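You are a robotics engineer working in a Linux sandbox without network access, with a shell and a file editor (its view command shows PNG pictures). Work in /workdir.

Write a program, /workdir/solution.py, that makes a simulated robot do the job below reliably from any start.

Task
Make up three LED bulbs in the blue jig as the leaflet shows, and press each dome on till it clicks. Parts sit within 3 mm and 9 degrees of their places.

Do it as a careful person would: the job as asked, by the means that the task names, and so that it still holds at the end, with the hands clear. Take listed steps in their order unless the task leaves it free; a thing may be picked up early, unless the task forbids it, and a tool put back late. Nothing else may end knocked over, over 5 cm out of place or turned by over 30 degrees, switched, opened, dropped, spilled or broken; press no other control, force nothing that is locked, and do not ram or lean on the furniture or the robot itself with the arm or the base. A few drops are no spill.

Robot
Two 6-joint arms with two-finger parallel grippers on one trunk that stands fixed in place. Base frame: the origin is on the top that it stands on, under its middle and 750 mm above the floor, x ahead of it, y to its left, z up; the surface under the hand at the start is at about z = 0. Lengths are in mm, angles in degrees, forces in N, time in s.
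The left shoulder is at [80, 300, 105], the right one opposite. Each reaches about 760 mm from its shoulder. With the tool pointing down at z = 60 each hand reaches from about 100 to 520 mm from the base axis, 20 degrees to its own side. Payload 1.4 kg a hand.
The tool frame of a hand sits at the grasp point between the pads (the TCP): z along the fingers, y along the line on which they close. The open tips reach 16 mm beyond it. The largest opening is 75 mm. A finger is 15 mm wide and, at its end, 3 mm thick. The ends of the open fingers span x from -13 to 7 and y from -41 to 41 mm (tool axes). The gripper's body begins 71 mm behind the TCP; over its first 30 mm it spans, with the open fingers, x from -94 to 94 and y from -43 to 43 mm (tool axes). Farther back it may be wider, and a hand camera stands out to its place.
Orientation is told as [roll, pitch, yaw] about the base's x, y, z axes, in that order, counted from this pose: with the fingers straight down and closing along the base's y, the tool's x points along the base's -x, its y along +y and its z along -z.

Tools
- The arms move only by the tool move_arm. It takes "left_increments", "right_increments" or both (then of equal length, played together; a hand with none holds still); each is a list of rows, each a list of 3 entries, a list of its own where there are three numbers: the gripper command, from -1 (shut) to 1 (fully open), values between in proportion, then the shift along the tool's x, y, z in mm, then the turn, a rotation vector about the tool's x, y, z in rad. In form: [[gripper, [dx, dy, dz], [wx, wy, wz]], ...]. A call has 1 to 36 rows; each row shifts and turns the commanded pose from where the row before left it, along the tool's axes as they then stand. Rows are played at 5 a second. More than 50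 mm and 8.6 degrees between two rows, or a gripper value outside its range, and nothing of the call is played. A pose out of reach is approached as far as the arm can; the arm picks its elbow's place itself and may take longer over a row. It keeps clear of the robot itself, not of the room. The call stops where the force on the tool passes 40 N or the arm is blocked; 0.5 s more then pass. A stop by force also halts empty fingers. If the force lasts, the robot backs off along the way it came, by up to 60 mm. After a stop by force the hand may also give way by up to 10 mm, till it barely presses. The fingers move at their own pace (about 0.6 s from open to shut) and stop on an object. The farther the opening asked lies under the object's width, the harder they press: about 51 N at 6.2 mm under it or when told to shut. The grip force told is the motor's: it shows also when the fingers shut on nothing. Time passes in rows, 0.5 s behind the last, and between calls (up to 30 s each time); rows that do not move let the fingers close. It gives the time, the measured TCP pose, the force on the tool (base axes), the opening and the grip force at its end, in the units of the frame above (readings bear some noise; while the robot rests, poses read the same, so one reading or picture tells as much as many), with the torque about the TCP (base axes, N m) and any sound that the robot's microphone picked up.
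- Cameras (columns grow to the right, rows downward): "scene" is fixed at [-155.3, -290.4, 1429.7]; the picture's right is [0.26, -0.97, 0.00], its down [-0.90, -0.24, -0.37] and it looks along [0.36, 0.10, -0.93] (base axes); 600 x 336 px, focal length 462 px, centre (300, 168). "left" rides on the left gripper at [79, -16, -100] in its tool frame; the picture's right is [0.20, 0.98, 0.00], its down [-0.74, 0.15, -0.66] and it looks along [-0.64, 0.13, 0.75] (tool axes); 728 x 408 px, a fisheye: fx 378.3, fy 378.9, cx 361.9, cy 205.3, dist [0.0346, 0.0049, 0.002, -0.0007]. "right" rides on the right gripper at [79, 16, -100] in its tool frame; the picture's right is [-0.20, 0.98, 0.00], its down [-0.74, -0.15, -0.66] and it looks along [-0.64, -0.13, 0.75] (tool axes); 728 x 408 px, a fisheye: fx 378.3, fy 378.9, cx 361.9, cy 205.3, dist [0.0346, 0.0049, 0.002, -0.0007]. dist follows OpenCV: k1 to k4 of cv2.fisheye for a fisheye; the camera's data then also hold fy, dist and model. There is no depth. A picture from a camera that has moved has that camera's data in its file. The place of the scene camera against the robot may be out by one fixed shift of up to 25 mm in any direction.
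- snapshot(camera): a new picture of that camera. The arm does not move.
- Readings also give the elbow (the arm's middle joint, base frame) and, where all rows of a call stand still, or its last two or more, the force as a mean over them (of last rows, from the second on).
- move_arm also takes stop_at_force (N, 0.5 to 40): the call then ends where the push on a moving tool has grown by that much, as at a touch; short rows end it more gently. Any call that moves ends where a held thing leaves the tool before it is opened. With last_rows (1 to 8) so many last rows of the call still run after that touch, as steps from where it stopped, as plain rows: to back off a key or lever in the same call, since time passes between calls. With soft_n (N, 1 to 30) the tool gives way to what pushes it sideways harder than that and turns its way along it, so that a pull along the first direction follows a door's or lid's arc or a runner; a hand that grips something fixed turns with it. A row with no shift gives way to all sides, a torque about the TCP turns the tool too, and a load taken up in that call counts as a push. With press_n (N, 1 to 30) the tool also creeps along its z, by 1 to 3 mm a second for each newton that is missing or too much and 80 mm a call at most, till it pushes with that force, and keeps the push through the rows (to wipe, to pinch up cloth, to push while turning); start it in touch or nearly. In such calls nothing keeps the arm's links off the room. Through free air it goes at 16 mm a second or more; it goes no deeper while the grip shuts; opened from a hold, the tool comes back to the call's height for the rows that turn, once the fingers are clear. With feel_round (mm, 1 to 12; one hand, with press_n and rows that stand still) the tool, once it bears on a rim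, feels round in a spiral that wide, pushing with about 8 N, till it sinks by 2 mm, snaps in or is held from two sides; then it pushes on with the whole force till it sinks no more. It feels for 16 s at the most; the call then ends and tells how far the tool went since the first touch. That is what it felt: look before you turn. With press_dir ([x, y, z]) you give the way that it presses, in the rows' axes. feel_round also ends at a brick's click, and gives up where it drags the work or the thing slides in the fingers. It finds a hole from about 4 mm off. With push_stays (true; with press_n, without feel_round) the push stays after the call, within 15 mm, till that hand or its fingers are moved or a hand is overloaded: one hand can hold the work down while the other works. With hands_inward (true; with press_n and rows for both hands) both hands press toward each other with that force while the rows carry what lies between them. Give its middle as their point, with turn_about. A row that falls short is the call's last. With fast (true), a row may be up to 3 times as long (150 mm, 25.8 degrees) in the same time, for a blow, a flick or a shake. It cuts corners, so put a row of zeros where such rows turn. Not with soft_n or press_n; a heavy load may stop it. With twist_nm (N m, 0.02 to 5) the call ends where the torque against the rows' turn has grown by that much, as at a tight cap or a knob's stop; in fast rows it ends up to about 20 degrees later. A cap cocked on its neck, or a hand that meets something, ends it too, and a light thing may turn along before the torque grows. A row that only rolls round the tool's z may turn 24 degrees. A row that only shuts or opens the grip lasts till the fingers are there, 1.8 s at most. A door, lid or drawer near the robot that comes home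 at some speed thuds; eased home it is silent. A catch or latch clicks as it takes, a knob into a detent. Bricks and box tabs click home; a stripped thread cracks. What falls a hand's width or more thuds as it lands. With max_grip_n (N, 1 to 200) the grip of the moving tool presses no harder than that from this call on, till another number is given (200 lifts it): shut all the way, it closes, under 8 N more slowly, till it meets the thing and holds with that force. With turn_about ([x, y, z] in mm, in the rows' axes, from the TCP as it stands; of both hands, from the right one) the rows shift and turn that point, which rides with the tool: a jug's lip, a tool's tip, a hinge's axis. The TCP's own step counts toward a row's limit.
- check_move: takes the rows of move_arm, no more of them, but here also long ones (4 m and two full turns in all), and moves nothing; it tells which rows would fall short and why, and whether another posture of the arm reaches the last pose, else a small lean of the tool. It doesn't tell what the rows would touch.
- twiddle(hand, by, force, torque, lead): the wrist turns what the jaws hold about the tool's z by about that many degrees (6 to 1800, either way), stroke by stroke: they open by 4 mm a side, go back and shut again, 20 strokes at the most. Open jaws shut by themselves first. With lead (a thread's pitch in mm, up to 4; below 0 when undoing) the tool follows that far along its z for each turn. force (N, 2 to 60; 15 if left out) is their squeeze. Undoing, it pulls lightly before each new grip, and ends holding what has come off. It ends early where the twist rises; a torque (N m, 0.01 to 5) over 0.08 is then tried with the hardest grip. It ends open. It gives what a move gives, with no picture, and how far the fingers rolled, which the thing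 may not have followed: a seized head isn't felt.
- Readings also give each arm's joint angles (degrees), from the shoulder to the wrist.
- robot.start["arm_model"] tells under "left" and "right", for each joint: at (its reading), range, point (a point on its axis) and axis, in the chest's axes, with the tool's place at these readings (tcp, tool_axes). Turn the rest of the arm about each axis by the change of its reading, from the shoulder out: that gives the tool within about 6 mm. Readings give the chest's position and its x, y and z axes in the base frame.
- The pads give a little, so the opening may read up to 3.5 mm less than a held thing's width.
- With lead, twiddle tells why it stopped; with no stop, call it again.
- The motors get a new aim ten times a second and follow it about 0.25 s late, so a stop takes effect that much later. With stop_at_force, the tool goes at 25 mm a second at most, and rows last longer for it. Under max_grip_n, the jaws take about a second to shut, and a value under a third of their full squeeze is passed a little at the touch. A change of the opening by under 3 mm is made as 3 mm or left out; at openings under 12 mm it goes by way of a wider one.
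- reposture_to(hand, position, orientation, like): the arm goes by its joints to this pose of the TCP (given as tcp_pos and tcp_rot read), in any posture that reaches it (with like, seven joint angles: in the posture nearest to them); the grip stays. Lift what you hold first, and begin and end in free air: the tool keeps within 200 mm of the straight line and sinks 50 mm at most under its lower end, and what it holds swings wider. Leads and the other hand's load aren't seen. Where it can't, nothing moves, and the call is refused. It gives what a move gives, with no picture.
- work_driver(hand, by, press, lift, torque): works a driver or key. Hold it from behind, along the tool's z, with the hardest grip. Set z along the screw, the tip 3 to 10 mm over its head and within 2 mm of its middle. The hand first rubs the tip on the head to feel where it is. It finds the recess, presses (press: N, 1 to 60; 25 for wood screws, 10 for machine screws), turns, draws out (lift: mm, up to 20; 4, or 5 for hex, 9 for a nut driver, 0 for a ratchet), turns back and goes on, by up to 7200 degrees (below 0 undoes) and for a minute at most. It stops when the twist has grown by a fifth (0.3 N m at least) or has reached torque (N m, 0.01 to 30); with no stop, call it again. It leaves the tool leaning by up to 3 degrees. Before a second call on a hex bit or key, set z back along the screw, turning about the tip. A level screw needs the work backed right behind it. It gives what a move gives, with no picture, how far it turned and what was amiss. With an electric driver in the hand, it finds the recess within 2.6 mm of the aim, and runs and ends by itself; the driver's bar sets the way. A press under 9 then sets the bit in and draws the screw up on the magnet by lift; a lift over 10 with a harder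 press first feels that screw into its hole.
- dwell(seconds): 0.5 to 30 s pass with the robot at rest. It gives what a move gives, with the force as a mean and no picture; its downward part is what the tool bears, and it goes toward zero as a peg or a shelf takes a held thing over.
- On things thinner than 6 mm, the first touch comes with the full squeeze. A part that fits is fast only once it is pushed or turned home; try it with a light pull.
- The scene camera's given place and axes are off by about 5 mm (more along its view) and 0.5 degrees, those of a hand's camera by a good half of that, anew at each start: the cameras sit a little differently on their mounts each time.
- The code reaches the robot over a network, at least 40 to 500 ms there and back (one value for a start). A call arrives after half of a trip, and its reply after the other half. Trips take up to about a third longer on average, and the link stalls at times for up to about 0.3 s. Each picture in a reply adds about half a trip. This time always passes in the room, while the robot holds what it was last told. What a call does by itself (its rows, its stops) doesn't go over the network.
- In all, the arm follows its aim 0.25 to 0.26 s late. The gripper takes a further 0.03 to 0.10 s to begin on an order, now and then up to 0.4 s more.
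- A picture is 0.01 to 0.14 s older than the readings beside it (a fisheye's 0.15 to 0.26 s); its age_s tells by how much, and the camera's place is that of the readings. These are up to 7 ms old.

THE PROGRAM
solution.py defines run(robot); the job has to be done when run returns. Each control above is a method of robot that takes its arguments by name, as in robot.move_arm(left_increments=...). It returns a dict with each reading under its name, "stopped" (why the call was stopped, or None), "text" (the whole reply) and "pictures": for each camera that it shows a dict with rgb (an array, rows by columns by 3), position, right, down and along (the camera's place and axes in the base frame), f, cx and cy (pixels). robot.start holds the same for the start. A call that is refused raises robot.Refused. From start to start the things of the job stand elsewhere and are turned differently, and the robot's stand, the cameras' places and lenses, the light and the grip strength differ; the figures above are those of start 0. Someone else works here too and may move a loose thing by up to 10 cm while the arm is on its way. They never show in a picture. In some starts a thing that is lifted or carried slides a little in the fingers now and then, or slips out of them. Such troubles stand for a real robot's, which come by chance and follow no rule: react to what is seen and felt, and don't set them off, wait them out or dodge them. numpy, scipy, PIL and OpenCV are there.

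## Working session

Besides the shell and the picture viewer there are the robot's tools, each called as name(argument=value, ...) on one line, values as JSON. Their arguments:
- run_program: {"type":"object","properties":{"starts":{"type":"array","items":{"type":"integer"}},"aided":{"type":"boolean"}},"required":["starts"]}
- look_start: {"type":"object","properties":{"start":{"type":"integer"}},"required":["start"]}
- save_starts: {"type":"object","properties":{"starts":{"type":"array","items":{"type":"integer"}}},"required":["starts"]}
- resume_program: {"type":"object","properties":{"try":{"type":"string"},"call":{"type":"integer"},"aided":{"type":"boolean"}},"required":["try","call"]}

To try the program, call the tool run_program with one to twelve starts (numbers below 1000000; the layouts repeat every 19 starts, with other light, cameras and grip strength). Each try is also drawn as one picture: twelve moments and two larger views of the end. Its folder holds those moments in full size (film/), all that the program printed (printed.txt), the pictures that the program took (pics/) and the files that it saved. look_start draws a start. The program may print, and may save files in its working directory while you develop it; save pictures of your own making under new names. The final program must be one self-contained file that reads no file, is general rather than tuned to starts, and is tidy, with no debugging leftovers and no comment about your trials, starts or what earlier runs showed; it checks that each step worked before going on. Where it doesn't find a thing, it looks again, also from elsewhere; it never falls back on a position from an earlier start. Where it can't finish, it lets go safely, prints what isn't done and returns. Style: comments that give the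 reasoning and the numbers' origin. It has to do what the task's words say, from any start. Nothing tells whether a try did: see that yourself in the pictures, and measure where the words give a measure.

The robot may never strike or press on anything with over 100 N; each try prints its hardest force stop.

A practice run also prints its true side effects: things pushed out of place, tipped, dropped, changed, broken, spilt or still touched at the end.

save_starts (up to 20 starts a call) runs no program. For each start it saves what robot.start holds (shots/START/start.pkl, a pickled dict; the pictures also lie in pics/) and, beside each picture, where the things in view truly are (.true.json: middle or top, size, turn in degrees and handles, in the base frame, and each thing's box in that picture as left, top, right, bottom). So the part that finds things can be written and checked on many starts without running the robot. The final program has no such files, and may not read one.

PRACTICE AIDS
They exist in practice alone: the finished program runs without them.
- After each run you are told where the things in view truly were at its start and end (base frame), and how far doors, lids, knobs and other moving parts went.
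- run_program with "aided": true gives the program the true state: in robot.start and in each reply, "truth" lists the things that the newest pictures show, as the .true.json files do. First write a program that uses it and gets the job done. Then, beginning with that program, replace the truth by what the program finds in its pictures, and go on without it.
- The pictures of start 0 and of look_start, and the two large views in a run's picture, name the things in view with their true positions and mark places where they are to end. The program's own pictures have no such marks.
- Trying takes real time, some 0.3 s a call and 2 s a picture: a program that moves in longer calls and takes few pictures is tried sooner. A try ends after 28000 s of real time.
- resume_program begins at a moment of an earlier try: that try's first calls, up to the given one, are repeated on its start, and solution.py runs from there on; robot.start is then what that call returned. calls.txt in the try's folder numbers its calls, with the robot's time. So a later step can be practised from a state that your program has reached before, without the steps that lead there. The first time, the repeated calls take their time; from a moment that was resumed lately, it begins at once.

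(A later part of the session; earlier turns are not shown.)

```bash
cd /workdir; cat src/a_geometry.py src/f_arm.py
```

```text
"""Makes up three LED bulbs in the blue jig, in the leaflet's order: housings, driver boards, lamp plates, domes.

The readings are too far off for fits with a millimetre of play, so both arms first calibrate themselves on the grain
of the wooden board. The jig and the parts are then found by laying their outlines onto the edges in the hand cameras'
pictures. Each part is looked at before it is taken, measured in the fingers, lowered by feel and looked at on its
seat; a dome counts only when it has clicked. A part that lies on its side, or that no one arm can bring to a seat, is
first set down on the board. After a mishap the part is put back or searched for, and the step is planned anew.

Lengths are in mm, angles in degrees and forces in N. Poses are 4 x 4 matrices in the base frame.
"""

import re
from itertools import combinations, product

import cv2
import numpy as np

HANDS = ("left", "right")
EX, EY, EZ = np.eye(3)


# ---------------------------------------------------------------- geometry

def unit(v):
    v = np.asarray(v, float)
    return v / (np.linalg.norm(v, axis=-1, keepdims=True) + 1e-12)


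def rotation(rotvec):
    return cv2.Rodrigues(np.asarray(rotvec, float))[0]


def rotvec(R):
    w = np.array([R[2, 1] - R[1, 2], R[0, 2] - R[2, 0], R[1, 0] - R[0, 1]]) / 2
    s, c = np.linalg.norm(w), (np.trace(R) - 1) / 2
    return cv2.Rodrigues(R)[0].ravel() if s < 1e-6 and c < 0 else w * np.arctan2(s, c) / (s + 1e-15)


def turn(axis, degrees):
    return rotation(unit(axis) * np.radians(degrees))


def between(a, b):
    """The smallest rotation that takes direction a to direction b."""
    n = np.cross(a, b)
    if np.linalg.norm(n) < 1e-9:
        return np.eye(3) if np.dot(a, b) > 0 else turn(np.cross(a, [0.6, 0.8, 0.1]), 180)
    return rotation(unit(n) * np.arctan2(np.linalg.norm(n), np.dot(a, b)))


def angle(a, b):
    return float(np.degrees(np.arctan2(np.linalg.norm(np.cross(a, b)), np.dot(a, b))))


def bearing(v):
    return float(np.degrees(np.arctan2(v[1], v[0])))


def level(degrees):
    return np.array([np.cos(np.radians(degrees)), np.sin(np.radians(degrees)), 0.0])


def wrap(degrees, period=360.0):
    return (degrees + period / 2) % period - period / 2


def pose(R=None, p=(0, 0, 0)):
    T = np.eye(4)
    T[:3, :3] = np.eye(3) if R is None else R
    T[:3, 3] = p
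    return T


def inverse(T):
    return pose(T[:3, :3].T, -T[:3, :3].T @ T[:3, 3])


def apply(T, points):
    return np.asarray(points, float) @ T[:3, :3].T + T[:3, 3]


def shifted(T, by):
    return pose(T[:3, :3], T[:3, 3] + by)


def turned(T, R, about):
    return pose(R @ T[:3, :3], R @ (T[:3, 3] - about) + about)


def nudged(T, by):
    """T shifted by by[:3] (mm) and turned about its own origin by the rotation vector by[3:] (degrees)."""
    return pose(rotation(np.radians(by[3:])) @ T[:3, :3], T[:3, 3] + by[:3])


def nudge_from(A, B):
    return np.r_[B[:3, 3] - A[:3, 3], np.degrees(rotvec(B[:3, :3] @ A[:3, :3].T))]


def blend(A, B, t):
    return pose(A[:3, :3] @ rotation(t * rotvec(A[:3, :3].T @ B[:3, :3])), A[:3, 3] + t * (B[:3, 3] - A[:3, 3]))


def apart(A, B):
    """Distance (mm) and angle (degrees) between two poses."""
    return np.linalg.norm(A[:3, 3] - B[:3, 3]), np.degrees(np.linalg.norm(rotvec(A[:3, :3].T @ B[:3, :3])))


FINGERS_DOWN = np.diag([-1.0, 1.0, -1.0])


def tool_pose(p, heading, lean):
    """The tool at p, its camera looking toward `heading`, the fingers swung that way by `lean`."""
    return pose(turn(EZ, heading) @ turn(EY, -lean) @ FINGERS_DOWN, p)


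# -------------------------------------------------------------- kinematics
# Lengths and ranges are those of robot.start["arm_model"], turned back to zero readings.

JOINT_RANGE = np.array([[-148, 173], [-88, 118], [2, 175], [-88, 88], [2, 178], [-118, 118]], float)
INWARD = {"left": -1, "right": 1}
UPPER_ARM, FOREARM, ELBOW_KINK = 264.0, np.hypot(60, 245), np.arctan2(60, 245)
WRIST_LINK = 74.0
TCP_FROM_WRIST = np.array([44.0, 0.0, 166.3])


def arm_base(hand):
    return np.array([60.0, -300.0 * INWARD[hand], 105.0])


def links(hand, q):
    """Tool pose at the joint angles q, and the places of shoulder, elbow, forearm's end and wrist."""
    s = INWARD[hand]
    a, b, c, d, e, f = np.radians(q)
    out = np.array([np.cos(a), s * np.sin(a), 0.0])
    side = np.array([-out[1], out[0], 0.0])

    def along(t):
        return np.sin(t) * out + np.cos(t) * EZ

    shoulder = arm_base(hand) + 20 * out
    elbow = shoulder + UPPER_ARM * along(b)
    fore = elbow + FOREARM * along(b + c - ELBOW_KINK)
    wrist = fore + WRIST_LINK * along(b + c + d)
    z = np.sin(e) * along(b + c + d) + s * np.cos(e) * side
    x0 = along(b + c + d + np.pi / 2)
    x = np.cos(f) * x0 + s * np.sin(f) * np.cross(z, x0)
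    R = np.array([x, np.cross(z, x), z]).T
    return pose(R, wrist + R @ TCP_FROM_WRIST), np.array([shoulder, elbow, fore, wrist])


def forward(hand, q):
    return links(hand, q)[0]


def joints_for(hand, T):
    """Joint angles (elbow up) for a tool pose, whatever their ranges; None beyond the arm's length."""
    s = INWARD[hand]
    x, z = T[:3, 0], T[:3, 2]
    w = T[:3, 3] - T[:3, :3] @ TCP_FROM_WRIST - arm_base(hand)
    a = np.arctan2(w[1], w[0])
    out = np.array([np.cos(a), np.sin(a), 0.0])
    pitch = np.arctan2(z @ out, z[2]) % (2 * np.pi)
    e = np.arccos(np.clip(s * (z[1] * out[0] - z[0] * out[1]), -1, 1))
    r, h = w @ out - 20 - WRIST_LINK * np.sin(pitch), w[2] - WRIST_LINK * np.cos(pitch)
    cos = (r * r + h * h - UPPER_ARM ** 2 - FOREARM ** 2) / (2 * UPPER_ARM * FOREARM)
    if abs(cos) > 1:
        return None
    bend = np.arccos(cos)
    b = np.arctan2(r, h) - np.arctan2(FOREARM * np.sin(bend), UPPER_ARM + FOREARM * cos)
    c = bend + ELBOW_KINK
    x0 = np.cos(pitch) * out - np.sin(pitch) * EZ
    f = s * np.arctan2(-x0 @ T[:3, 1], x0 @ x)
    return np.degrees([s * a, b, c, pitch - b - c, e, f])


def joint_room(q):
    """Degrees left to the nearest joint stop."""
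    return -99.0 if q is None else float(np.min(np.minimum(q - JOINT_RANGE[:, 0], JOINT_RANGE[:, 1] - q)))


def read_pose(reply, hand):
    roll, pitch, yaw = reply[hand + "_tcp_rot"]
    return pose(turn(EZ, yaw) @ turn(EY, pitch) @ turn(EX, roll) @ FINGERS_DOWN, reply[hand + "_tcp_pos"])


# ------------------------------------------------------------------ motion
# Friction holds each joint till its command leads by about half a degree, and then it slips by as much. A command
# that trembles from row to row by a little more than that keeps the joints sliding: they follow its mean, and a
# chamfer can guide a part. When the tremor fades they come to rest within about 0.1 degrees.

TREMOR = np.array([0.38, 1.05, -1.05, 0.75, 0.6, 0.6])      # degrees; the signs make it nearly cancel at the fingertips
GEAR_PLAY = np.array([0.15, 0.02, 0.03, 0.04, 0.04, 0.04])  # degrees by which a link trails its motor
STIFFNESS = np.array([80.0, 80, 80, 10, 10, 10])            # N m per rad, from pressing the shut fingers on the board
FULL_GAP = 75.0
PINCH = np.array([1.5, 0.0, 9.0])  # the spot on the pads that meets a part's axis (tool axes)


class Mishap(Exception):
    """A step did not go as planned; the job looks again and tries anew."""


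class Arm:
    """Moves one arm in true coordinates: calibration, friction and gear play are allowed for here."""

    def __init__(self, robot, hand):
        self.robot, self.hand = robot, hand
        self.calibration, self.correction = Calibration(hand, robot.start), pose()
        # The robot takes only steps, so its command is known only by reckoning; `doubt` is how little that is trusted.
        self.q = self.command = joints_for(hand, read_pose(robot.start, hand))
        self.doubt, self.play = 0.8, np.zeros(6)
        self.opening, self.held, self.partner, self.clicked = FULL_GAP, None, None, False
        self.read(robot.start)

    def read(self, reply):
        q = joints_for(self.hand, read_pose(reply, self.hand))
        q = self.q if q is None else q
        self.play = np.clip(self.play - (q - self.q), -GEAR_PLAY, GEAR_PLAY)
        self.q, self.gap = q, reply[self.hand + "_finger_gap"]
        self.listen(reply)

    def listen(self, reply):
        self.clicked |= any(word in str(reply.get("heard", "")) for word in ("snap", "click"))

    def tool_at(self, q):
        return self.correction @ self.calibration.tool(q)

    @property
    def tool(self):
        return self.tool_at(self.q + self.play)

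    def slopes(self, q, point):
        """How a point that rides on the tool moves with each joint, in mm per degree."""
        return np.array([apply(self.tool_at(q + 0.01 * e), point) - apply(self.tool_at(q), point) for e in np.eye(6)]).T / 0.01

    def joints(self, T):
        """Joint angles for a pose; if the wrist would come to its stops, the fingertips still get there."""
        q = self.calibration.joints(inverse(self.correction) @ T)
        if joint_room(q) >= 1.5:
            return q
        q = np.clip(self.command if q is None else q, JOINT_RANGE[:, 0] + 1.5, JOINT_RANGE[:, 1] - 1.5)
        for _ in range(5):
            short = apply(T, PINCH) - apply(self.tool_at(q), PINCH)
            q = q + np.r_[np.clip(np.linalg.solve(self.slopes(q, PINCH)[:, :3], short), -8, 8), 0, 0, 0]
        if joint_room(q) < -1 or np.linalg.norm(short) > 1:
            raise Mishap("out of reach")
        return q

    def row(self, A, B):
        step = inverse(A) @ B
        return [2 * self.opening / FULL_GAP - 1, step[:3, 3].tolist(), rotvec(step[:3, :3]).tolist()]

    def meets_robot(self, visit):
        """Asks the robot, without moving, whether its body or its other arm is in the way at these tool poses."""
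        # The robot judges by its readings, so the true angles are put to it as well. Bending the elbow by 2 more degrees
        # brings the hand about 12 mm nearer to the arm's base, which leaves room for the tremor and for corrections.
        visit = np.clip([self.calibration.joints(T) + offsets + [0, 0, 2, 0, 0, 0]
                         for offsets in (0, self.calibration.values[:6]) for T in visit], *JOINT_RANGE.T)
        way_there = np.linspace(self.command, visit[0], 20, endpoint=False)
        poses = [forward(self.hand, q) for q in [*way_there, *visit]]
        try:
            reply = self.robot.check_move(**{self.hand + "_increments": [self.row(A, B) for A, B in zip(poses, poses[1:])]})
        except self.robot.Refused as refusal:
            raise Mishap(str(refusal))
        short_rows, _, reason = str(reply.get(self.hand + " hand would fall short", "")).partition("(")
        note("vet", self.hand, poses[21][:3, 3], visit[1], short_rows, reason[:70])
        return "would meet" in reason and any(int(row) >= len(way_there) for row in re.findall(r"\d+", short_rows))

    def send(self, commands, **options):
        """Plays commanded joint angles, one a row."""
        rows, at = [], forward(self.hand, self.command)
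        commands = np.clip(commands, *JOINT_RANGE.T)
        for q in commands:
            goal = forward(self.hand, q)
            distance, degrees = apart(at, goal)
            parts = int(max(distance / 48, degrees / 8.3)) + 1
            poses = [blend(at, goal, k / parts) for k in range(parts + 1)]
            rows, at = rows + [self.row(A, B) for A, B in zip(poses, poses[1:])], poses[-1]
        for first in range(0, len(rows), 36):
            try:
                reply = self.robot.move_arm(**{self.hand + "_increments": rows[first:first + 36]}, **options)
                self.read(reply)
                trouble = reply["stopped"] or next((key for key in reply if "out of reach" in key), None)
            except self.robot.Refused as refusal:
                trouble = str(refusal)
            if trouble:  # the command then lies somewhere within friction's reach of the readings
                self.command, self.doubt = self.q, 1.0
                raise Mishap(trouble)
        self.command = commands[-1]

    def ease(self, poses, pace=3.0, vigour=1.0, touching=False):
        """Straight through these tool poses at about `pace` mm a row, trembling."""
        path, at = [], self.tool_at(self.command)
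        for T in poses:
            distance, degrees = apart(at, T)
            count = int(max(distance, 2 * degrees) / pace) + 1
            path, at = path + [self.joints(blend(at, T, k / count)) for k in range(1, count + 1)], T
        sizes = np.r_[np.full(len(path), vigour), np.linspace(vigour, 0.3, 6)[1:], 0]
        self.send(np.array(path + path[-1:] * 6) + np.outer(sizes * (-1) ** np.arange(len(sizes)), TREMOR))
        self.play = np.zeros(6)
        if not touching:  # in free air the joints have come to rest on the true command
            self.command = self.command + self.doubt * np.clip(self.q - self.command, -1.5 * self.doubt, 1.5 * self.doubt)
            self.doubt = max(0.6 * self.doubt, 0.4)

    def reach(self, T, within, tries=6):
        """Eases the fingertips to T, again and more briskly till they are about `within` so many mm; returns the miss."""
        for k in range(tries):
            self.ease([T], pace=5.0, vigour=1 + 0.15 * min(k, 3))
            miss = np.linalg.norm(apply(self.tool, PINCH) - apply(T, PINCH))
            note("    reach", nudge_from(T, self.tool), miss, self.command - self.q)
            if miss < within * (1 + 0.15 * k):
                break
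            self.doubt = max(self.doubt, min(miss / 6, 1.0))
        return miss

    def press(self, force, point):
        """Presses straight down at a point on the tool: each joint is led by what its share of the load bends it."""
        levers = -np.degrees(self.slopes(self.q, point)[2]) / 1000
        self.send(np.linspace(self.command, self.q + np.degrees(force * levers / STIFFNESS), 4)[[1, 2, 3, 3]])

    def swing(self, stations, pace=35.0):
        """Through these joint angles by even turns of all joints, starting and ending gently."""
        self.correction, self.doubt = pose(), max(self.doubt, 0.6)
        stations = np.array([self.command] + list(stations))
        poses = [forward(self.hand, q) for q in stations]
        lengths = [max(apart(A, B)[0], 5 * apart(A, B)[1], 5 * abs(b - a).max(), 1e-3)
                   for A, B, a, b in zip(poses, poses[1:], stations, stations[1:])]
        along = np.r_[0, np.cumsum(lengths)]
        speeds = np.r_[0.3, 0.7, np.ones(int(along[-1] / pace)), 0.7, 0.3, 0]
        self.send(np.array([np.interp(np.cumsum(speeds) / speeds.sum() * along[-1], along, q) for q in stations.T]).T)

    def grip(self, opening, force=200.0):
        """Opens or shuts. Moving fingers shake loose a joint that is about to slip, so all are first put at ease."""
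        self.send([self.q])
        self.opening = opening
        self.send([self.command] * 2, max_grip_n=force)

    def look(self, board_grain=None):
        reply = self.robot.snapshot(camera=self.hand)
        picture = reply["pictures"][self.hand]
        self.listen(reply)
        # The camera's given place is a second reading of the joints, with noise of its own.
        again = joints_for(self.hand, camera_pose(picture) @ inverse(self.calibration.given_mount))
        view = View(picture, self.calibration, (self.q if again is None else (self.q + again) / 2) + self.play, self.gap)
        if board_grain is not None:
            localise(view, board_grain)
            self.correction = view.T @ inverse(self.calibration.tool(self.q + self.play) @ self.calibration.mount)
        return view
```

```bash
cd /workdir; cat src/g_plan.py src/h_job.py
```

```text
# ------------------------------------------------------------------ planning

FINGER_BALLS = 204  # so many of the hand's balls, the first ones, are points on the fingers


def hand_balls(hand, gap):
    """The hand as balls (x, y, z, radius) in tool axes; all but the fingers have some millimetres to spare."""
    balls = []
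    for z in (13.5, 9, 4, -2, -8, -15, -22, -30, -42, -52):
        x0, x1, thick = (np.interp(-z, -FINGER[:, 0], FINGER[:, k]) for k in (1, 2, 3))
        for x in np.linspace(x0, x1, 3 if z > 0 else 6):
            balls += [(x, side * (gap / 2 + t), z, 0) for side in (1, -1) for t in (0, thick)]
    balls += [(x, y, -73, 20) for x in np.linspace(-80, 7, 5) for y in (-40, -14, 14, 40)]  # the fingers' carriage
    balls += [(-44, 0, z, 38) for z in (-105, -135, -166)]                                  # the motor
    balls += [(88, 17 * INWARD[hand], -110, 27), (55, 10 * INWARD[hand], -135, 18), (20, 0, -150, 18)]  # the camera on its stalk
    return np.array(balls, float)


def link_balls(arm, q):
    """The links from the elbow to the wrist as balls in the room."""
    _, elbow, fore, wrist = apply(arm.calibration.foot, links(arm.hand, q + arm.calibration.values[:6])[1])
    return np.c_[np.r_[np.linspace(elbow, fore, 6), [(fore + wrist) / 2, wrist]], np.full(8, 46.0)]


def placed(T, balls):
    return np.c_[apply(T, balls[:, :3]), balls[:, 3]]


def rod_distance(points, a, b):
    t = np.clip((points - a) @ (b - a) / np.dot(b - a, b - a), 0, 1)
    return np.linalg.norm(points - a - t[..., None] * (b - a), axis=-1)


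# Degrees by which a swing may turn the shoulder, which lifts the hand, the elbow, which takes it out from the arm's base,
# and the base, which takes it in from the wall.
LIFTS = [np.array([*turns, 0, 0, 0]) for turns in ((0, 0, 0), (0, -6, 0), (0, -13, 0), (0, -22, 0), (0, -34, 0), (0, 0, -18),
                                                   (0, -8, -30), (15, -10, 0), (30, -16, 0))]
ROUTE_MARGIN = 22.0  # mm that a swing should keep from everything


class Room:
    """What one arm has to keep clear of. `shunned` are tool poses at which something went wrong before."""

    def __init__(self, bench, things, arm, other_q, surcharge=0.0, shunned=()):
        self.bench, self.things, self.arm, self.surcharge, self.shunned = bench, things, arm, surcharge, shunned
        other, T = arm.partner, arm.partner.calibration.tool(other_q)
        self.other = np.r_[link_balls(other, other_q), placed(T, hand_balls(other.hand, FULL_GAP)[FINGER_BALLS:])]
        self.other_tcp = T[:3, 3]

    def gaps(self, balls, things):
        """For each set of balls, the least gap to these things."""
        points, least = balls[..., :3], np.full(balls.shape[:-1], 50.0)
        for thing in things:
            near = np.sum((points - thing.middle) ** 2, -1) < 110 ** 2
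            least[near] = np.minimum(least[near], thing.distance(points[near]) - balls[near][:, 3])
        return least.min(-1)

    def clearance(self, path, gap, load=None, met=()):
        """For joint angles along a path: the gap to the ground and the things `met` on purpose, and the gap to all else."""
        arm, own = self.arm, hand_balls(self.arm.hand, gap)
        if load is not None:
            own = np.r_[own, np.c_[load, np.zeros(len(load))]]
        balls = np.array([np.r_[placed(arm.calibration.tool(q), own), link_balls(arm, q)] for q in path])
        points, radii = balls[..., :3], balls[..., 3]
        close = np.minimum((self.bench.distance(points) - radii).min(-1), self.gaps(balls, met))
        rest = self.bench.bounds(points, 0.45 * radii)  # the bigger a ball, the rougher it is; the fingers may go close
        rest = np.minimum(rest, np.linalg.norm(points[..., :2], axis=-1) - 60)  # the trunk's mast
        for hand in HANDS:
            rest = np.minimum(rest, rod_distance(points, arm_base(hand) * [1, 1, 0], arm_base(hand)) - 70)
        rest = np.minimum(rest, np.linalg.norm(points - self.other_tcp, axis=-1) - 50) - radii
        coarse = balls[:, FINGER_BALLS:]
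        for k, q in enumerate(path):  # the hand against its own upper arm
            shoulder, elbow = links(arm.hand, q)[1][:2]
            rest[k, :-8] = np.minimum(rest[k, :-8], rod_distance(points[k, :-8], shoulder, elbow) - 48 - radii[k, :-8])
        to_other = np.linalg.norm(coarse[..., None, :3] - self.other[:, :3], axis=-1) - coarse[..., 3:] - self.other[:, 3]
        rest = np.minimum(rest.min(-1), to_other.min((1, 2)) - 10)
        return close, np.minimum(rest, self.gaps(balls, [thing for thing in self.things if thing not in met]))

    def route(self, goal, gap, load=None, cruise=0.0):
        """A swing to these joint angles, over things and above the height `cruise`: the mm it has to spare, and its stations."""
        start, best = self.arm.q, (-np.inf, None)
        tips = np.r_[hand_balls(self.arm.hand, gap)[:12, :3], np.zeros((0, 3)) if load is None else load]
        ends = [self.arm.calibration.tool(q)[:3, 3] for q in (start, goal)]
        at_ends = np.minimum(*self.clearance([start, goal], gap, load))
        for up, down in sorted(product(LIFTS, repeat=2), key=lambda pair: np.abs(pair).sum()):
            stations = [start, start + up, goal + down, goal]
            path = np.vstack([np.linspace(a, b, int(abs(b - a).max() / 2.5) + 2)[1:] for a, b in zip(stations, stations[1:])])
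            if min(map(joint_room, path)) < min(0.5, joint_room(start)):
                continue
            # The arm cuts corners and trails, so the margin grows with the distance from either end.
            tools = np.array([self.arm.calibration.tool(q) for q in path])
            away = np.linalg.norm(tools[:, None, :3, 3] - ends, axis=-1)
            margin = np.minimum((at_ends - 2 + 0.3 * away).min(1), ROUTE_MARGIN)
            slack = np.min(np.minimum(*self.clearance(path, gap, load)) - margin)
            lowest_point = (tools[:, 2, :3] @ tips.T).min(1) + tools[:, 2, 3]
            slack = min(slack, max(np.min(lowest_point - np.minimum(0.7 * away.min(1), cruise)) / 5, -5))
            if slack > best[0]:
                best = (slack, stations[1:])
            if slack >= 0:
                break
        return best


class Grip:
    """How a kind of part is held and put in."""

    def __init__(self, heights, force, seat, entry, ledge=None):
        self.heights, self.force = heights, force  # mm up its axis: the usual place, then those for a part that has fallen over
        self.seat = seat    # mm of its origin above the holder's when it is home
        self.entry = entry  # mm above that at which it first can touch
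        self.ledge = ledge  # and at which its rim passes the edge of a step that has no chamfer


GRIPS = {HOUSING: Grip((56.0, 15.0), 35.0, 8.0, 18.0),       # by the short cylinder under its rim, or by its cap
         DRIVER: Grip((18.0, 22.0, 0.6), 28.0, 48.0, 26.0),  # by its post, above the small components, or by its rim
         PLATE: Grip((9.3, 1.0), 35.0, 61.0, 14.3, 7.5),     # by its boss, the tips just off the LEDs, or by its rim
         DOME: Grip((16.0, 18.2), 40.0, 68.0, 6.0, 6.0)}     # by its equator, firmly enough to be pressed home in this hold
BACK_OFF = 42.0  # mm from the grasp at which the open tips are clear of any part
HEADINGS = range(0, 360, 15)
PAD = np.array([[x, 0, z] for z in np.arange(-50, 14.0)  # points on a finger's inner face
                for x in np.arange(*(np.interp(-z, -FINGER[:, 0], FINGER[:, k]) for k in (1, 2)))])


class Grasp:
    """A hold `height` mm up a part's axis, the fingers leaning against that axis by `lean` and opened `spare` mm too wide."""

    def __init__(self, shape, height, lean, spare):
        self.shape, self.height, self.lean = shape, height, lean
        radii = np.arange(0, shape.radius + 1, 0.2)
        near = np.stack(np.broadcast_arrays(radii[:, None], 0.0, height + np.array([-1.0, 0.0, 5.0])), -1)
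        self.width = 2 * radii[(shape.distance(near) < 0.2).any(1)].max()
        self.opening = min(self.width + spare, FULL_GAP)
        # The fingers widen toward the hand, so at some leans they would shut on a wider piece of the part instead.
        self.sound = shape.distance(apply(self.tool(pose(), 0), PAD + (self.width / 2 + 1.5) * EY)).min() > 0.4

    def tool(self, T, heading):
        """The tool's pose on a part at T."""
        return T @ tool_pose(self.height * EZ, heading, self.lean) @ pose(p=-PINCH)


def backed_off(T, by=BACK_OFF):
    """The tool drawn back between its own axis and the vertical."""
    return shifted(T, by * unit(EZ - T[:3, 2]))


def strain(q):
    """A cost for working at these joint angles, infinite near a joint's stop or with the elbow nearly straight."""
    if joint_room(q) < 3 or q[2] < 32:
        return np.inf
    return max(0, 15 - joint_room(q)) * 0.5 + max(0, abs(q[2] - 102) - 42) * 0.3 + abs(q[5]) * 0.03 + abs(q[4] - 90) * 0.05


def visit_cost(room, grasp, T, lift, met):
    """Cost of coming to a grasp at T and leaving it, one way with the part lifted by `lift`; infinite if it would touch."""
    if T[2, 2] > -0.45 or abs(T[2, 1]) > 0.45:
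        return np.inf
    path = []
    for way in (T, backed_off(T), shifted(T, lift * EZ), backed_off(T, BACK_OFF / 2)):
        path.append(room.arm.calibration.joints(way))
        if strain(path[-1]) == np.inf:
            return np.inf
    close, rest = room.clearance(path, grasp.opening, met=met)
    failures = sum(distance < 25 and degrees < 20 for distance, degrees in (apart(T, other) for other in room.shunned))
    if min(close[[0, 1, 3]]) < 0.8 or rest.min() < 1 or failures > 1:
        return np.inf
    return max(map(strain, path)) + max(0, 16 - rest.min()) + max(0, 2 - close[0]) + 8 * failures


class Goal:
    """Where a part is to go: its pose, about whose z it may be turned unless `keyed`, and what it meets there."""

    def __init__(self, T, lift=15.0, met=(), keyed=False, tilts=(0,), cost=0.0):
        self.T, self.lift, self.met, self.keyed, self.tilts, self.cost = T, lift, met, keyed, tilts, cost

    def poses(self, shape):
        """Each allowed pose as (heading of the tool on the part, the part's pose)."""
        for heading, tilt in product(HEADINGS, self.tilts):
            R = turn(level(heading + 90), tilt)
            yield heading, self.T @ pose(R, lowest(shape, R) * EZ - shape.height / 2 * R[:, 2] * [1, 1, 0])


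class Transfer:
    """One arm takes a part with a grasp at the tool pose `take`, and sets it down with the tool at `put`."""

    def __init__(self, cost, arm, part, grasp, take, put, goal):
        self.cost, self.arm, self.part, self.grasp, self.take, self.put, self.goal = cost, arm, part, grasp, take, put, goal
        self.part_at = put @ inverse(take) @ part.T


def best_transfer(rooms, part, goals):
    """The cheapest way to bring a part to one of these goals in one grasp, or None."""
    fallen, best = part.tilt > 50, None
    # At a lean of 10 to 15 degrees the fingertips are right under the wrist, so a push does not make them skid.
    # Beyond 30 the seat is also out of the camera's sight.
    leans = range(-160, 170, 10) if fallen else range(-10, 40, 10) if goals[0].met else range(-40, 70, 10)
    leans = sorted(leans, key=lambda lean: abs(lean - 16))
    # Headings count from the way the part leans, unless its pins set them.
    frame = part.T if part.tilt < 5 or goals[0].keyed else part.T @ pose(turn(EZ, bearing(part.T[2, :3])))
    touched = [part] + [thing for thing in rooms[0].things if thing.distance(apply(part.T, part.shape.skin)).min() < 2.5]
    heights = GRIPS[part.shape].heights[:None if fallen else 1]
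    for spare, height, lean, room in product((18, 9), heights, leans, rooms):  # the narrower opening is for tight places
        cost = (8 * heights.index(height) if fallen else 0.15 * abs(lean - 16)) + 1.5 * (18 - spare) + room.surcharge
        grasp = Grasp(part.shape, height, lean, spare)
        if not grasp.sound or best and cost > best.cost:
            continue
        takes = {h: visit_cost(room, grasp, grasp.tool(frame, h), 15.0, touched) for h in HEADINGS}
        for goal in goals:
            if cost + goal.cost + min(takes.values()) >= (best.cost if best else np.inf):
                continue
            for heading, T in goal.poses(part.shape):
                h = min((heading, (heading + 180) % 360) if goal.keyed else HEADINGS, key=takes.get)
                total = cost + goal.cost + takes[h] + 0.1 * angle(T[:3, 2], EZ) * (T[2, 2] > 0.5)
                if total < (best.cost if best else np.inf):
                    total += visit_cost(room, grasp, grasp.tool(T, heading), goal.lift, [*goal.met, part])
                    if total < (best.cost if best else np.inf):
                        best = Transfer(total, room.arm, part, grasp, grasp.tool(frame, h), grasp.tool(T, heading), goal)
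    return best


# ----------------------------------------------------------------- the scene

# First looks, as (x, y inward from the arm's own base, z, heading inward, lean): between them they cover the bench
# from both sides, turn every joint for the calibration, and stay well above the tallest part (78 mm).
SURVEY = [(330, 0, 150, 0, 8), (210, -10, 140, -5, 0), (240, 0, 140, 80, 0), (330, 50, 130, 60, 12), (240, 110, 140, -75, 0),
          (190, 170, 140, 30, 3), (250, 260, 150, 50, 7), (340, 230, 160, 20, 15), (370, 190, 135, -40, 14),
          (300, 150, 125, 10, 25), (370, 40, 150, -65, 12)]
SURVEY_RIGHT_END = [(350, -180, 150, -20, 10), (230, -220, 140, -50, 3), (240, -130, 140, 60, 0)]  # on the left is a wall


class Scene:
    """What stands where, and how the arms get about and look at it."""

    def __init__(self, robot):
        self.arms = [Arm(robot, hand) for hand in HANDS]
        self.arms[0].partner, self.arms[1].partner = self.arms[::-1]
        self.loose = []
        self.bulbs = []    # for each holder a list: the holder and the parts that are seated in it
        self.views = []    # the pictures taken since anything last moved
        self.shunned = []  # tool poses at which something went wrong
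        self.grain = self.bench = self.last_seen = None

    def things(self, but=None):
        return [thing for thing in self.bench.stands + self.loose + sum(self.bulbs, []) if thing is not but]

    def missing(self, shape):
        return len(self.bulbs) - sum(thing.shape is shape for thing in self.things())

    def lose(self, part):
        self.loose.remove(part)
        self.views, self.last_seen = self.views[-3:], part.middle

    # ---- moving about

    def parked(self, arm):
        return arm.calibration.joints(tool_pose([260, -310 * INWARD[arm.hand], 200], 0, 18))

    def at_rest(self, arm):
        return abs(arm.q - self.parked(arm)).max() < 3

    def rooms(self, but=None):
        """Each arm's room while the other is parked; changing arms costs a little."""
        return [Room(self.bench, self.things(but), arm, self.parked(arm.partner), 2.0 * self.at_rest(arm), self.shunned)
                for arm in self.arms]

    def route(self, arm, q, other_q):
        load = None if arm.held is None else apply(arm.held.T, arm.held.shape.skin)
        # Any loose part may have been moved, so the way leads above the tallest of them wherever it stood.
        cruise = BOARD_TOP + 10 + max([part.shape.height for part in self.loose], default=0)
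        return Room(self.bench, self.things(), arm, other_q).route(q, max(arm.gap, arm.opening), load, cruise)

    def swing(self, arm, q):
        spare, stations = self.route(arm, q, arm.partner.q)
        if spare < -ROUTE_MARGIN:
            raise Mishap("no free way")
        arm.swing(stations)

    def park(self, arm):
        if not self.at_rest(arm):
            self.swing(arm, self.parked(arm))

    def travel(self, arm, T):
        self.park(arm.partner)
        self.swing(arm, arm.joints(T))

    # ---- looking

    def look(self, arm):
        self.views = self.views[-39:] + [arm.look(self.grain)]
        return self.views[-1]

    def watch(self, point, distance=100.0, earlier=(), best_lean=20):
        """A list with one picture of a point `distance` beyond the fingers, from a new side; empty if it is out of sight."""
        sides = [view.eye - point for view in earlier if view.shows(point)]
        others, choices = [thing for thing in self.things() if thing.distance(point) > 2], []
        for room, heading, lean, back in product(self.rooms(), range(0, 360, 30), (0, 15, 30, 45), (0, 40, 100)):
            # 25 degrees off the tool's axis, the point shows midway between the fingertips and the picture's edge.
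            eye = room.arm.calibration.mount[:3, 3]
            T = tool_pose(point, heading, lean) @ pose(p=[0.47 * (distance + back - eye[2]) - eye[0], 0, -distance - back])
            q, eye = room.arm.calibration.joints(T), apply(T, eye)
            if T[2, 3] > 105 and strain(q) < np.inf:
                # The nearer an earlier view was, the less a second one from its side would add.
                sameness = max([(70 - abs(wrap(bearing(eye - point) - bearing(side)))) * 70 / np.linalg.norm(side)
                                for side in sides] + [0])
                hidden = any(thing.hides(point[None], eye)[0] for thing in others)
                cost = strain(q) + 2 * room.surcharge + 0.2 * abs(lean - best_lean) + 0.1 * back + sameness + 15 * hidden
                choices.append((cost + 30 * any(np.linalg.norm(point + side - eye) < 30 for side in sides), room, q))
        for _, room, q in sorted(choices, key=lambda choice: choice[0]):
            arm = room.arm
            if np.min(room.clearance([q], arm.gap)) > 15 and self.route(arm, q, self.parked(arm.partner))[0] > -10:
                self.park(arm.partner)
                self.swing(arm, q)
                return [self.look(arm)]
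        return []

    def survey(self, higher):
        """Calibrates the arms and finds the jig and the parts."""
        for arm in self.arms[::-1]:
            s = INWARD[arm.hand]
            for x, y, z, heading, lean in SURVEY_RIGHT_END * (s > 0) + SURVEY:
                arm.swing([arm.calibration.joints(tool_pose([x, s * (y - 300), z + higher], s * heading, lean + higher / 3))])
                self.look(arm)
            arm.swing([self.parked(arm)])
        calibrate(self.views, [arm.calibration for arm in self.arms])
        note("calibrated", *[arm.calibration.values for arm in self.arms])
        self.bench = find_bench(self.views)
        if self.bench is None:
            raise Mishap("the jig was not found")
        self.bulbs, self.last_seen = [[holder] for holder in self.bench.holders], self.bench.T[:3, 3]
        self.grain = merged_grain(self.views)
        for tilt, shape in sorted(((tilt, shape) for shape in PARTS for tilt in RESTS[shape]), key=lambda pair: pair[0]):
            if self.missing(shape):
                found = search(shape, self.views, self.bench, self.bench.places(), self.things(), tilt)
                self.loose += found[:self.missing(shape)]
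        note("found", *["%s %s t%d %.2f" % (part.shape.name[:2], part.middle.round(), part.tilt, part.sure) for part in self.loose])

    def confirm(self, part):
        """Looks at a loose part from two more sides and measures it anew; if it isn't really there, it counts as lost."""
        views = self.watch(part.middle)
        views += self.watch(part.middle, earlier=views)
        sure, seen = settle(Thing(part.shape, part.T), views, self.bench, self.things(part))
        note("confirm", part.shape.name, sure, seen.middle, seen.tilt)
        if sure > BORNE_OUT:
            part.T, part.views = seen.T, part.views + views
        else:
            self.lose(part)
        return sure > BORNE_OUT

    def spot(self, shape, near, radius, expected=()):
        """Searches the present views round a place for one missing part; tells whether a closer look bears it out."""
        around = self.bench.places()
        around = around[np.linalg.norm(around[:, :2] - near[:2], axis=1) < radius]
        # What fell may have pushed its neighbours aside, so it may reach into their old places.
        found = [part for tilt in RESTS[shape]
                 for part in search(shape, self.views, self.bench, around, self.things(), tilt, give=12.0)]
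        note("spot", shape.name, near, *["%s t%d %.2f" % (part.middle.round(), part.tilt, part.sure) for part in found])
        found.sort(key=lambda part: 0.15 * (part.tilt > 50) - part.sure)  # standing is likelier
        for part in found[:3] + list(expected):
            self.loose.append(part)
            if self.confirm(part):
                return True
        return False

    def seek(self, shape):
        """Finds one missing part, looking first round the place where one was lost and then all over the bench."""
        near = self.last_seen
        tour = apply(self.bench.T, grid((-130, 10, 150), np.linspace(-490, 530, 8)))
        tour = sorted(tour, key=lambda place: np.linalg.norm(place - near))
        for place in [near] + [near + 75 * level(a) for a in range(0, 360, 120)] + tour:
            place = place * [1, 1, 0] + (BOARD_TOP + 10) * EZ
            if self.bench.bounds(place) > 0 and self.watch(place, 130.0, self.views[-2:], 0) and self.spot(shape, place, 150):
                return True
        return False

    def inspect(self, shape, seat, views):
        """Looks for a part on or just above its seat, from more sides if need be. Returns it (or None) and whether it is home."""
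        for looks_left in (2, 1, 0):
            rated = []
            for share in (0, 0.3, 0.6, 1):
                part = Thing(shape, shifted(seat.T, share * GRIPS[shape].entry * EZ))
                fit(part, views, [1.5, 1.5, 2, 3, 3, 0], seat.met)
                rated.append((seated_belief(part, views, seat.met) - 0.05 * (share > 0), part))
            sure, part = max(rated, key=lambda pair: pair[0])
            there = sure > 0.4  # seated parts rate 0.45 to 0.85, empty seats 0.35 at most
            off = np.linalg.norm(part.middle - Thing(shape, seat.T).middle)
            note("inspect", shape.name, sure, off, part.tilt)
            if (there and off < 3.5 and part.tilt < 7) or not looks_left:
                break
            views = views + self.watch(part.middle, 70.0, views)
        part.views = views
        return part if there else None, there and off < 3.5 and part.tilt < 7

    def find_pins(self, housing):
        """Turns the housing's frame so that its x runs through the pins; tells whether they were seen."""
        for looks_left in range(4, -1, -1):
            degrees, lead = pin_bearing(housing, housing.views, self.things(housing))
            note("pins", wrap(bearing(housing.T[:3, 0]) + degrees, 180), lead)
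            if lead > 0.2 or not looks_left:
                break
            housing.views = housing.views + self.watch(housing.at(5), 100.0, housing.views, 30)
        housing.T = housing.T @ pose(turn(EZ, degrees))
        return lead > 0.12  # wrong directions lead by 0.1 at most
```

```bash
cd /workdir; cat src/i_work.py
```

```text
# ------------------------------------------------------------------- the job

ARRIVAL = 15.0  # mm above the first possible touch at which a part arrives from a swing
HOVER = 6.0     # and at which it is lined up
STEP = 8.0      # mm by which the command runs ahead of a sinking part; blocked, that makes a push of about 4 N
HOME = 3.0      # mm within which a part counts as down on its seat; the lowest ledge that it can catch on is 6 mm up
PINS_UP = 11.0  # mm above home at which a housing's pins rest on the holder if they miss the slots
# Where a part is aimed, in mm outward and sideways from its seat. The fits have about 1 mm of play. A hand that is blocked
# skids outward, which helps a part in only if it touches on the inner side. Each round of three aims has a new picture.
AIMS = (((-1.1, 0), (-2.2, -0.6), (-0.4, 0.6)), ((-1.4, 0), (-1.4, -1.4), (-1.4, 1.4)),
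        ((-0.5, 0), (1.0, -2.0), (1.0, 2.0)), ((-1.1, 0), (-2.5, -2.0), (-2.5, 2.0)))
TWISTS = (6, 6, 6, -12, -12, -6, -6)  # steps in degrees by which a housing feels for the slots, which forgive about 4


class Carry:
    """One arm carries out one transfer."""

    def __init__(self, scene, plan):
        self.scene, self.plan, self.arm, self.shape = scene, plan, plan.arm, plan.part.shape
        self.grip, self.returning = GRIPS[self.shape], False
        self.engaged = False  # from going down to the part till letting go of it

    def part(self):
        """The held part as it stands in the room."""
        return Thing(self.shape, self.arm.tool @ self.arm.held.T)

    def tool_for(self, T):
        return T @ inverse(self.arm.held.T)

    def height(self, home):
        return self.part().T[2, 3] - home[2, 3]

    def holding(self):
        return self.arm.held is not None and abs(self.arm.gap - self.plan.grasp.width + 1) < 4

    def take(self):
        scene, arm, part = self.scene, self.arm, self.plan.part
        arm.opening = self.plan.grasp.opening
        scene.travel(arm, backed_off(self.plan.take))
        view, seen = scene.look(arm), Thing(self.shape, part.T)
        fit(seen, [view], [2, 2, 0.5, 1, 1, 1], scene.things(part))
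        sure = belief(seen, [view], scene.things(part))
        note("take", self.shape.name, arm.hand, self.plan.grasp.lean, part.middle, part.tilt, nudge_from(part.T, seen.T), sure)
        # A part that has gone rates under 0.1. One that shows badly from here rates about 0.3, but fits where it was.
        if sure < (0.25 if np.linalg.norm(seen.middle - part.middle) < 2.5 else 0.45):
            scene.confirm(part)
            raise Mishap("the %s is not where it was" % self.shape.name)
        T, self.engaged = seen.T @ inverse(part.T) @ self.plan.take, True
        arm.ease([backed_off(T, 4)], pace=5.0)
        if arm.reach(T, within=1.6) > 4:
            raise Mishap("the fingers met something")
        arm.grip(0, self.grip.force)
        note("gap", arm.gap, self.plan.grasp.width, nudge_from(T, arm.tool))
        scene.lose(part)
        scene.views = []
        # The fingers push the part to the middle between them.
        T = inverse(arm.tool) @ seen.T
        arm.held = Thing(self.shape, shifted(T, -apply(T, self.plan.grasp.height * EZ)[1] * EY))
        if not self.holding():
            raise Mishap("the fingers missed the %s" % self.shape.name)
        arm.ease([shifted(arm.tool, 18 * EZ)], pace=5.0)

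    def study(self, others=()):
        """Takes a picture and measures how the part sits in the fingers, where it may have slid or swung."""
        arm = self.arm
        view, axes = arm.look(self.scene.grain), arm.tool[:3, :3]
        if not self.holding():
            raise Mishap("the %s slipped out" % self.shape.name)
        part = self.part()
        fit(part, [view], [0.6, 0.4, 0.6, 0.3, 0.3 if self.shape is DOME else 0.8, 0.3], others, (4, 3, 2, 1.5), axes)
        # One picture tells little about distance, so it has to favour another hold clearly.
        rated = [(max(edge_belief(part, [view], others) + 0.14, 0.45), part)]
        for slide, swing in product((0, 4, 8, 12, 16), (0, -12, 12)):
            if slide > 8 and max(sure for sure, _ in rated) > 0.65:
                break
            part = Thing(self.shape, shifted(turned(self.part().T, turn(axes[:, 1], swing), apply(arm.tool, PINCH)), -slide * EZ))
            fit(part, [view], [2.5, 0.5, 2.5, 0.3, 6, 0.3], others, axes=axes)
            rated.append((edge_belief(part, [view], others), part))
        part = max(rated, key=lambda pair: pair[0])[1]
        note("held", nudge_from(arm.held.T, inverse(arm.tool) @ part.T), np.array([pair[0] for pair in rated]))
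        arm.held.T = inverse(arm.tool) @ part.T
        return view

    def move_over(self, T, height, touching=True):
        self.arm.ease([self.tool_for(shifted(T, height * EZ))], pace=2.5, touching=touching)

    def dip(self, T, outward):
        """Like a lid: dips the outer edge into the step, slides it up to the wall, which centres it, and levels the part."""
        def askew(out, height, tilt=6):  # 6 degrees lower the edge by a good 2 mm
            return self.tool_for(pose(turn(level(outward + 90), tilt) @ T[:3, :3], T[:3, 3] + out * level(outward) + height * EZ))

        ledge = self.grip.ledge
        down = [askew(0, self.grip.entry + 4), askew(0, ledge + 4), askew(-2, ledge + 3.5), askew(-2, ledge + 0.5)]
        self.arm.ease(down, 1.5, touching=True)
        if self.height(T) < ledge + 4:
            self.arm.ease([askew(5, ledge + 0.5)] * 2 + [askew(5, ledge - 1.5, 5), askew(3, 0, 0)], 1.0, touching=True)
            note("  dip", nudge_from(T, self.part().T))

    def lower(self, home, aims):
        """Lowers the part step by step, at the next aim if it meets something; tells whether it got home."""
        outward, twists, pinned = bearing(home[:3, 3] - arm_base(self.arm.hand)), list(TWISTS), self.shape is HOUSING
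        for k, (out, aside) in enumerate(aims):
            # Rubbing would only drag the housing along, since it rocks in its holder. So the part is lifted off between tries.
            offset = out * level(outward) + aside * level(outward + 90)
            if k:
                self.move_over(shifted(home, offset), self.height(home) + 5.5, touching=False)
            if self.grip.ledge:
                self.dip(shifted(home, offset), outward)
            for _ in range(20):
                before = self.height(home)
                aim = max(before - STEP, 0)
                self.move_over(shifted(home, offset), aim)
                height = self.height(home)
                note("  push", k, len(twists), nudge_from(home, self.part().T))
                if height > self.grip.entry + 5 and height - aim > HOME or apart(home, self.part().T)[0] > height + 8:
                    return False  # it does not sit in the fingers as was thought
                if height < (PINS_UP / 2 if pinned else HOME):
                    self.move_over(shifted(home, offset), -3)
                    return True
                in_holder = pinned and height < PINS_UP + 3
                if height - aim < HOME or in_holder and before - height > 1.2:  # a cap binds a little in its holder, yet sinks
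                    continue
                if not in_holder or height < PINS_UP - 3.5:
                    break
                if not twists:
                    raise Mishap("the pins did not find the slots")
                home = home @ pose(turn(EZ, twists.pop(0)))
        return False

    def let_go(self):
        """Opens the fingers and draws them clear; a hand that never got hold of the part goes back the way it came."""
        arm = self.arm
        arm.grip(min(max(self.plan.grasp.opening, arm.gap + 8), FULL_GAP))  # wider if it caught the part elsewhere
        clear = backed_off(self.plan.take if arm.held is None else arm.tool)
        arm.held, self.engaged = None, False
        arm.ease([clear], pace=6.0)

    def set_down(self, T):
        """Puts the part down on the bench at T and finds where it has come to rest."""
        scene, arm = self.scene, self.arm
        scene.travel(arm, self.tool_for(shifted(T, ARRIVAL * EZ)))
        self.study()
        arm.reach(self.tool_for(shifted(T, HOVER * EZ)), within=3.0, tries=2)
        self.move_over(T, -1.5)
        scene.last_seen = self.part().middle
        self.let_go()
        scene.look(arm)
        scene.spot(self.shape, scene.last_seen, 50, [Thing(self.shape, T)])

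    def put_back(self):
        """Returns the part to where it was; at a second try with the hand as it took it, which is sure to be within reach."""
        T = self.plan.take @ self.arm.held.T if self.returning else self.plan.part.T
        self.returning, floor = True, self.plan.part.T[2, 3] - lowest(self.shape, self.plan.part.T[:3, :3])
        self.set_down(pose(T[:3, :3], [*T[:2, 3], floor + lowest(self.shape, T[:3, :3])]))

    def line_up(self, home, nest):
        """Brings the part just above its seat, measuring both in the same picture; returns the seat's pose."""
        view = self.study([nest])
        fit(nest, [view], [1, 1, 0, 0, 0, 0], [self.part()], reaches=(4, 3, 2, 1.5))
        note("  nest", nest.T[:2, 3] - home[:2, 3], np.array(support(nest, [view], [self.part()])))
        home = pose(home[:3, :3], [*nest.T[:2, 3], home[2, 3]])
        self.arm.reach(self.tool_for(shifted(home, (self.grip.entry + HOVER) * EZ)), within=2.5, tries=3)
        return home

    def press_home(self):
        """Presses the dome ever harder till it clicks; a push fit takes up to about 25 N."""
        arm = self.arm
        for _ in range(3):
            start = arm.tool
            for force in range(5, 36, 3):
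                # Gear play lets the reading sink by up to 12 mm; more means that the dome slides through the fingers.
                if arm.clicked or start[2, 3] - arm.tool[2, 3] > 14:
                    break
                arm.press(force, arm.held.at(0))
                note("  press", force, nudge_from(start, arm.tool), arm.clicked)
            arm.press(0, arm.held.at(0))
            if arm.clicked:
                return
            # Let go, it settles square on its seat.
            arm.grip(FULL_GAP)
            arm.reach(start, within=2.0)
            arm.grip(0, self.grip.force)

    def insert(self):
        """Puts the part into its bulb and lets go of it."""
        arm, home, bulb = self.arm, self.plan.part_at, self.plan.goal.met
        nest, above = Thing(bulb[:2][-1].shape, bulb[:2][-1].T), self.grip.entry + ARRIVAL
        self.scene.travel(arm, self.tool_for(shifted(home, above * EZ)))
        arm.clicked = False
        for aims in AIMS:
            home = self.line_up(home, nest)
            if self.lower(home, aims):
                break
            self.move_over(home, above)
        else:
            raise Mishap("the %s did not go in" % self.shape.name)
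        if self.shape is DOME:
            self.press_home()
        self.let_go()


class Job:
    def __init__(self, robot):
        self.scene, self.carry = Scene(robot), None
        self.vain_searches = dict.fromkeys(PARTS, 0)

    def seats(self, shape):
        """A goal for each holder that is ready for this kind of part. The holders' slots run along the jig."""
        grip, R = GRIPS[shape], self.scene.bench.T[:3, :3] @ turn(EZ, 90)
        return [Goal(pose(R, bulb[0].at(grip.seat)), grip.entry + ARRIVAL, bulb, keyed=shape is HOUSING)
                for bulb in self.scene.bulbs if len(bulb) == PARTS.index(shape) + 1]

    def free_spots(self, part):
        """Poses on the bare board with room for the hand, nearest the jig first."""
        bench = self.scene.bench
        spots = apply(bench.T, grid(np.arange(-75, 170, 40), np.arange(-400, 401, 50), BOARD_TOP))
        room = np.min([thing.distance(spots + 8 * EZ) for thing in self.scene.things(part)], 0)
        elsewhere = np.linalg.norm(spots - part.middle, axis=1) > 50 * (part.tilt < 6)
        spots = spots[(room > 50) & (bench.distance(spots + 60 * EZ) > 45) & elsewhere]
        return [pose(p=spot) for spot in sorted(spots, key=lambda spot: np.linalg.norm(spot - bench.T[:3, 3]))]

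    def detour(self, part, seats):
        """A transfer to a place on the board from which the part can go on: upright if that is possible, else lying."""
        shape, rooms, spots = part.shape, self.scene.rooms(), self.free_spots(part)
        tilts = (0,) if shape is HOUSING or part.tilt < 50 else (0, 20, -20, 40, -40)  # from there a flat part drops upright
        upright = []
        for T in spots:
            onward = best_transfer(self.scene.rooms(part), Thing(shape, T), [Goal(goal.T, goal.lift, goal.met) for goal in seats])
            if onward:
                upright.append(Goal(T, tilts=tilts, cost=onward.cost))
            if len(upright) == 12:
                break
        plan = best_transfer(rooms, part, upright) if upright else None
        if not upright or part.tilt < 50 or shape in (PLATE, DOME):  # these two do not stay on their sides
            return plan
        on_side = RESTS[shape][1]
        lying = [Goal(T, tilts=(on_side, -on_side), cost=0.01 * apart(T, upright[0].T)[0]) for T in spots]
        best, least = plan, plan.cost - 12 if plan else np.inf  # a further step has to be clearly easier
        while lying and least > 20:  # costs under 20 are those of easy grasps
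            plan = best_transfer(rooms, part, lying)
            if not plan or plan.cost > least:
                break
            lying.remove(plan.goal)
            onward = best_transfer(self.scene.rooms(part), Thing(shape, plan.part_at), upright)
            if onward and max(plan.cost, onward.cost) < least:
                best, least = plan, max(plan.cost, onward.cost)
        return best

    def direct(self, part, seats):
        """A transfer straight to one of the seats."""
        ready = part.tilt < 6 and (part.shape is not HOUSING or self.scene.find_pins(part))
        return best_transfer(self.scene.rooms(), part, seats) if ready else None

    def next_transfer(self, shape):
        scene, seats = self.scene, self.seats(shape)
        # Far parts go first: only one arm reaches them, and they should get the holder on that side.
        parts = sorted((part for part in scene.loose if part.shape is shape), key=lambda part: -abs(part.middle[1]))
        # Before them goes what lies beside a holder, where the next part seated would hem it in.
        urgent = [part for part in parts
                  if part.tilt > 50 and any(np.linalg.norm(part.middle - seat.T[:3, 3]) < 110 for seat in seats)]
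        for way, candidates in ((self.detour, urgent), (self.direct, parts), (self.detour, parts)):
            for part in candidates:
                plan = way(part, seats)
                if plan:
                    return plan
        scene.shunned.clear()
        for part in parts:
            scene.confirm(part)
        raise Mishap("no %s within reach" % shape.name)

    def checked_transfer(self, shape):
        """The next transfer that the robot itself finds clear of its own parts; the planner's balls are too rough for that."""
        while True:
            plan = self.next_transfer(shape)
            self.scene.park(plan.arm.partner)
            barred = [T for T in (plan.take, plan.put) if plan.arm.meets_robot([backed_off(T), T])]
            if not barred:
                return plan
            self.scene.shunned += 2 * barred  # a pose that is shunned twice is ruled out

    def take_stock(self, shape, seat, views, fastened):
        """Counts a part as seated if the pictures show it so, as loose if they show it askew; tells whether they show it."""
        part, home = self.scene.inspect(shape, seat, views)
        if home and fastened:
            seat.met.append(part if shape is HOUSING else Thing(shape, seat.T))
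        elif part:
            self.scene.loose.append(part)
        return part is not None

    def find_lost(self, shape):
        """Looks for all that is missing of the parts still to come, since the hand could run into them."""
        scene = self.scene
        for seat in self.seats(shape):
            if scene.missing(shape) and np.linalg.norm(seat.T[:2, 3] - scene.last_seen[:2]) < 70:
                self.take_stock(shape, seat, scene.watch(seat.T[:3, 3], 90.0), fastened=shape is not DOME)
        for kind in PARTS[PARTS.index(shape):]:
            needed = kind is shape and not any(part.shape is shape for part in scene.loose)
            while scene.missing(kind) and self.vain_searches[kind] < 1 + 2 * needed:
                self.vain_searches[kind] += not scene.seek(kind)

    def advance(self, shape):
        """Brings one part of this kind a step nearer to its seat."""
        self.find_lost(shape)
        if not self.seats(shape):
            return
        plan = self.checked_transfer(shape)
        note("PLAN", shape.name, plan.arm.hand, plan.cost, "lean", plan.grasp.lean, "h", plan.grasp.height, plan.part.middle, plan.part.tilt, "->", plan.part_at[:3, 3], angle(plan.part_at[:3, 2], EZ))
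        self.carry = Carry(self.scene, plan)
        self.carry.take()
        if plan.goal.met:
            self.carry.insert()
            self.scene.last_seen = plan.part_at[:3, 3]
            self.take_stock(shape, plan.goal, [self.scene.look(plan.arm)], fastened=shape is not DOME or plan.arm.clicked)
        else:
            self.carry.set_down(plan.part_at)
        self.carry = None
        checkpoint(self)

    def recover(self):
        """After a mishap: puts back what is still held, and leaves the hand empty and clear."""
        if self.carry is None:
            return
        carry, arm = self.carry, self.carry.arm
        self.scene.shunned += [carry.plan.take, carry.plan.put]
        if arm.held is not None:
            self.scene.last_seen = carry.part().middle
        if carry.holding() and not carry.returning:
            arm.ease([shifted(arm.tool, 25 * EZ)], pace=5.0)
        if carry.holding():
            carry.put_back()
        elif carry.engaged:
            carry.let_go()
        self.carry = None

    def attempt(self, step, *arguments):
        try:
            self.recover()
            step(*arguments)
        except Mishap as mishap:
            print("Setback:", mishap)

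    def work(self):
        scene = self.scene
        for higher in (0, 15, 30):
            if scene.bench is None:
                self.attempt(scene.survey, higher)
                checkpoint(self)
        if scene.bench is None:
            print("Not done: no bulb was made.")
            return
        for shape in PARTS:
            for _ in range(15):
                if self.seats(shape):
                    self.attempt(self.advance, shape)
        for arm in 2 * scene.arms:
            self.attempt(scene.park, arm)
        for name, bulb in zip(("left", "middle", "right"), scene.bulbs):
            if len(bulb) <= len(PARTS):
                print("Not done: the %s bulb lacks its %s." % (name, ", ".join(shape.name for shape in PARTS[len(bulb) - 1:])))


def run(robot):
    Job(robot).work()
```

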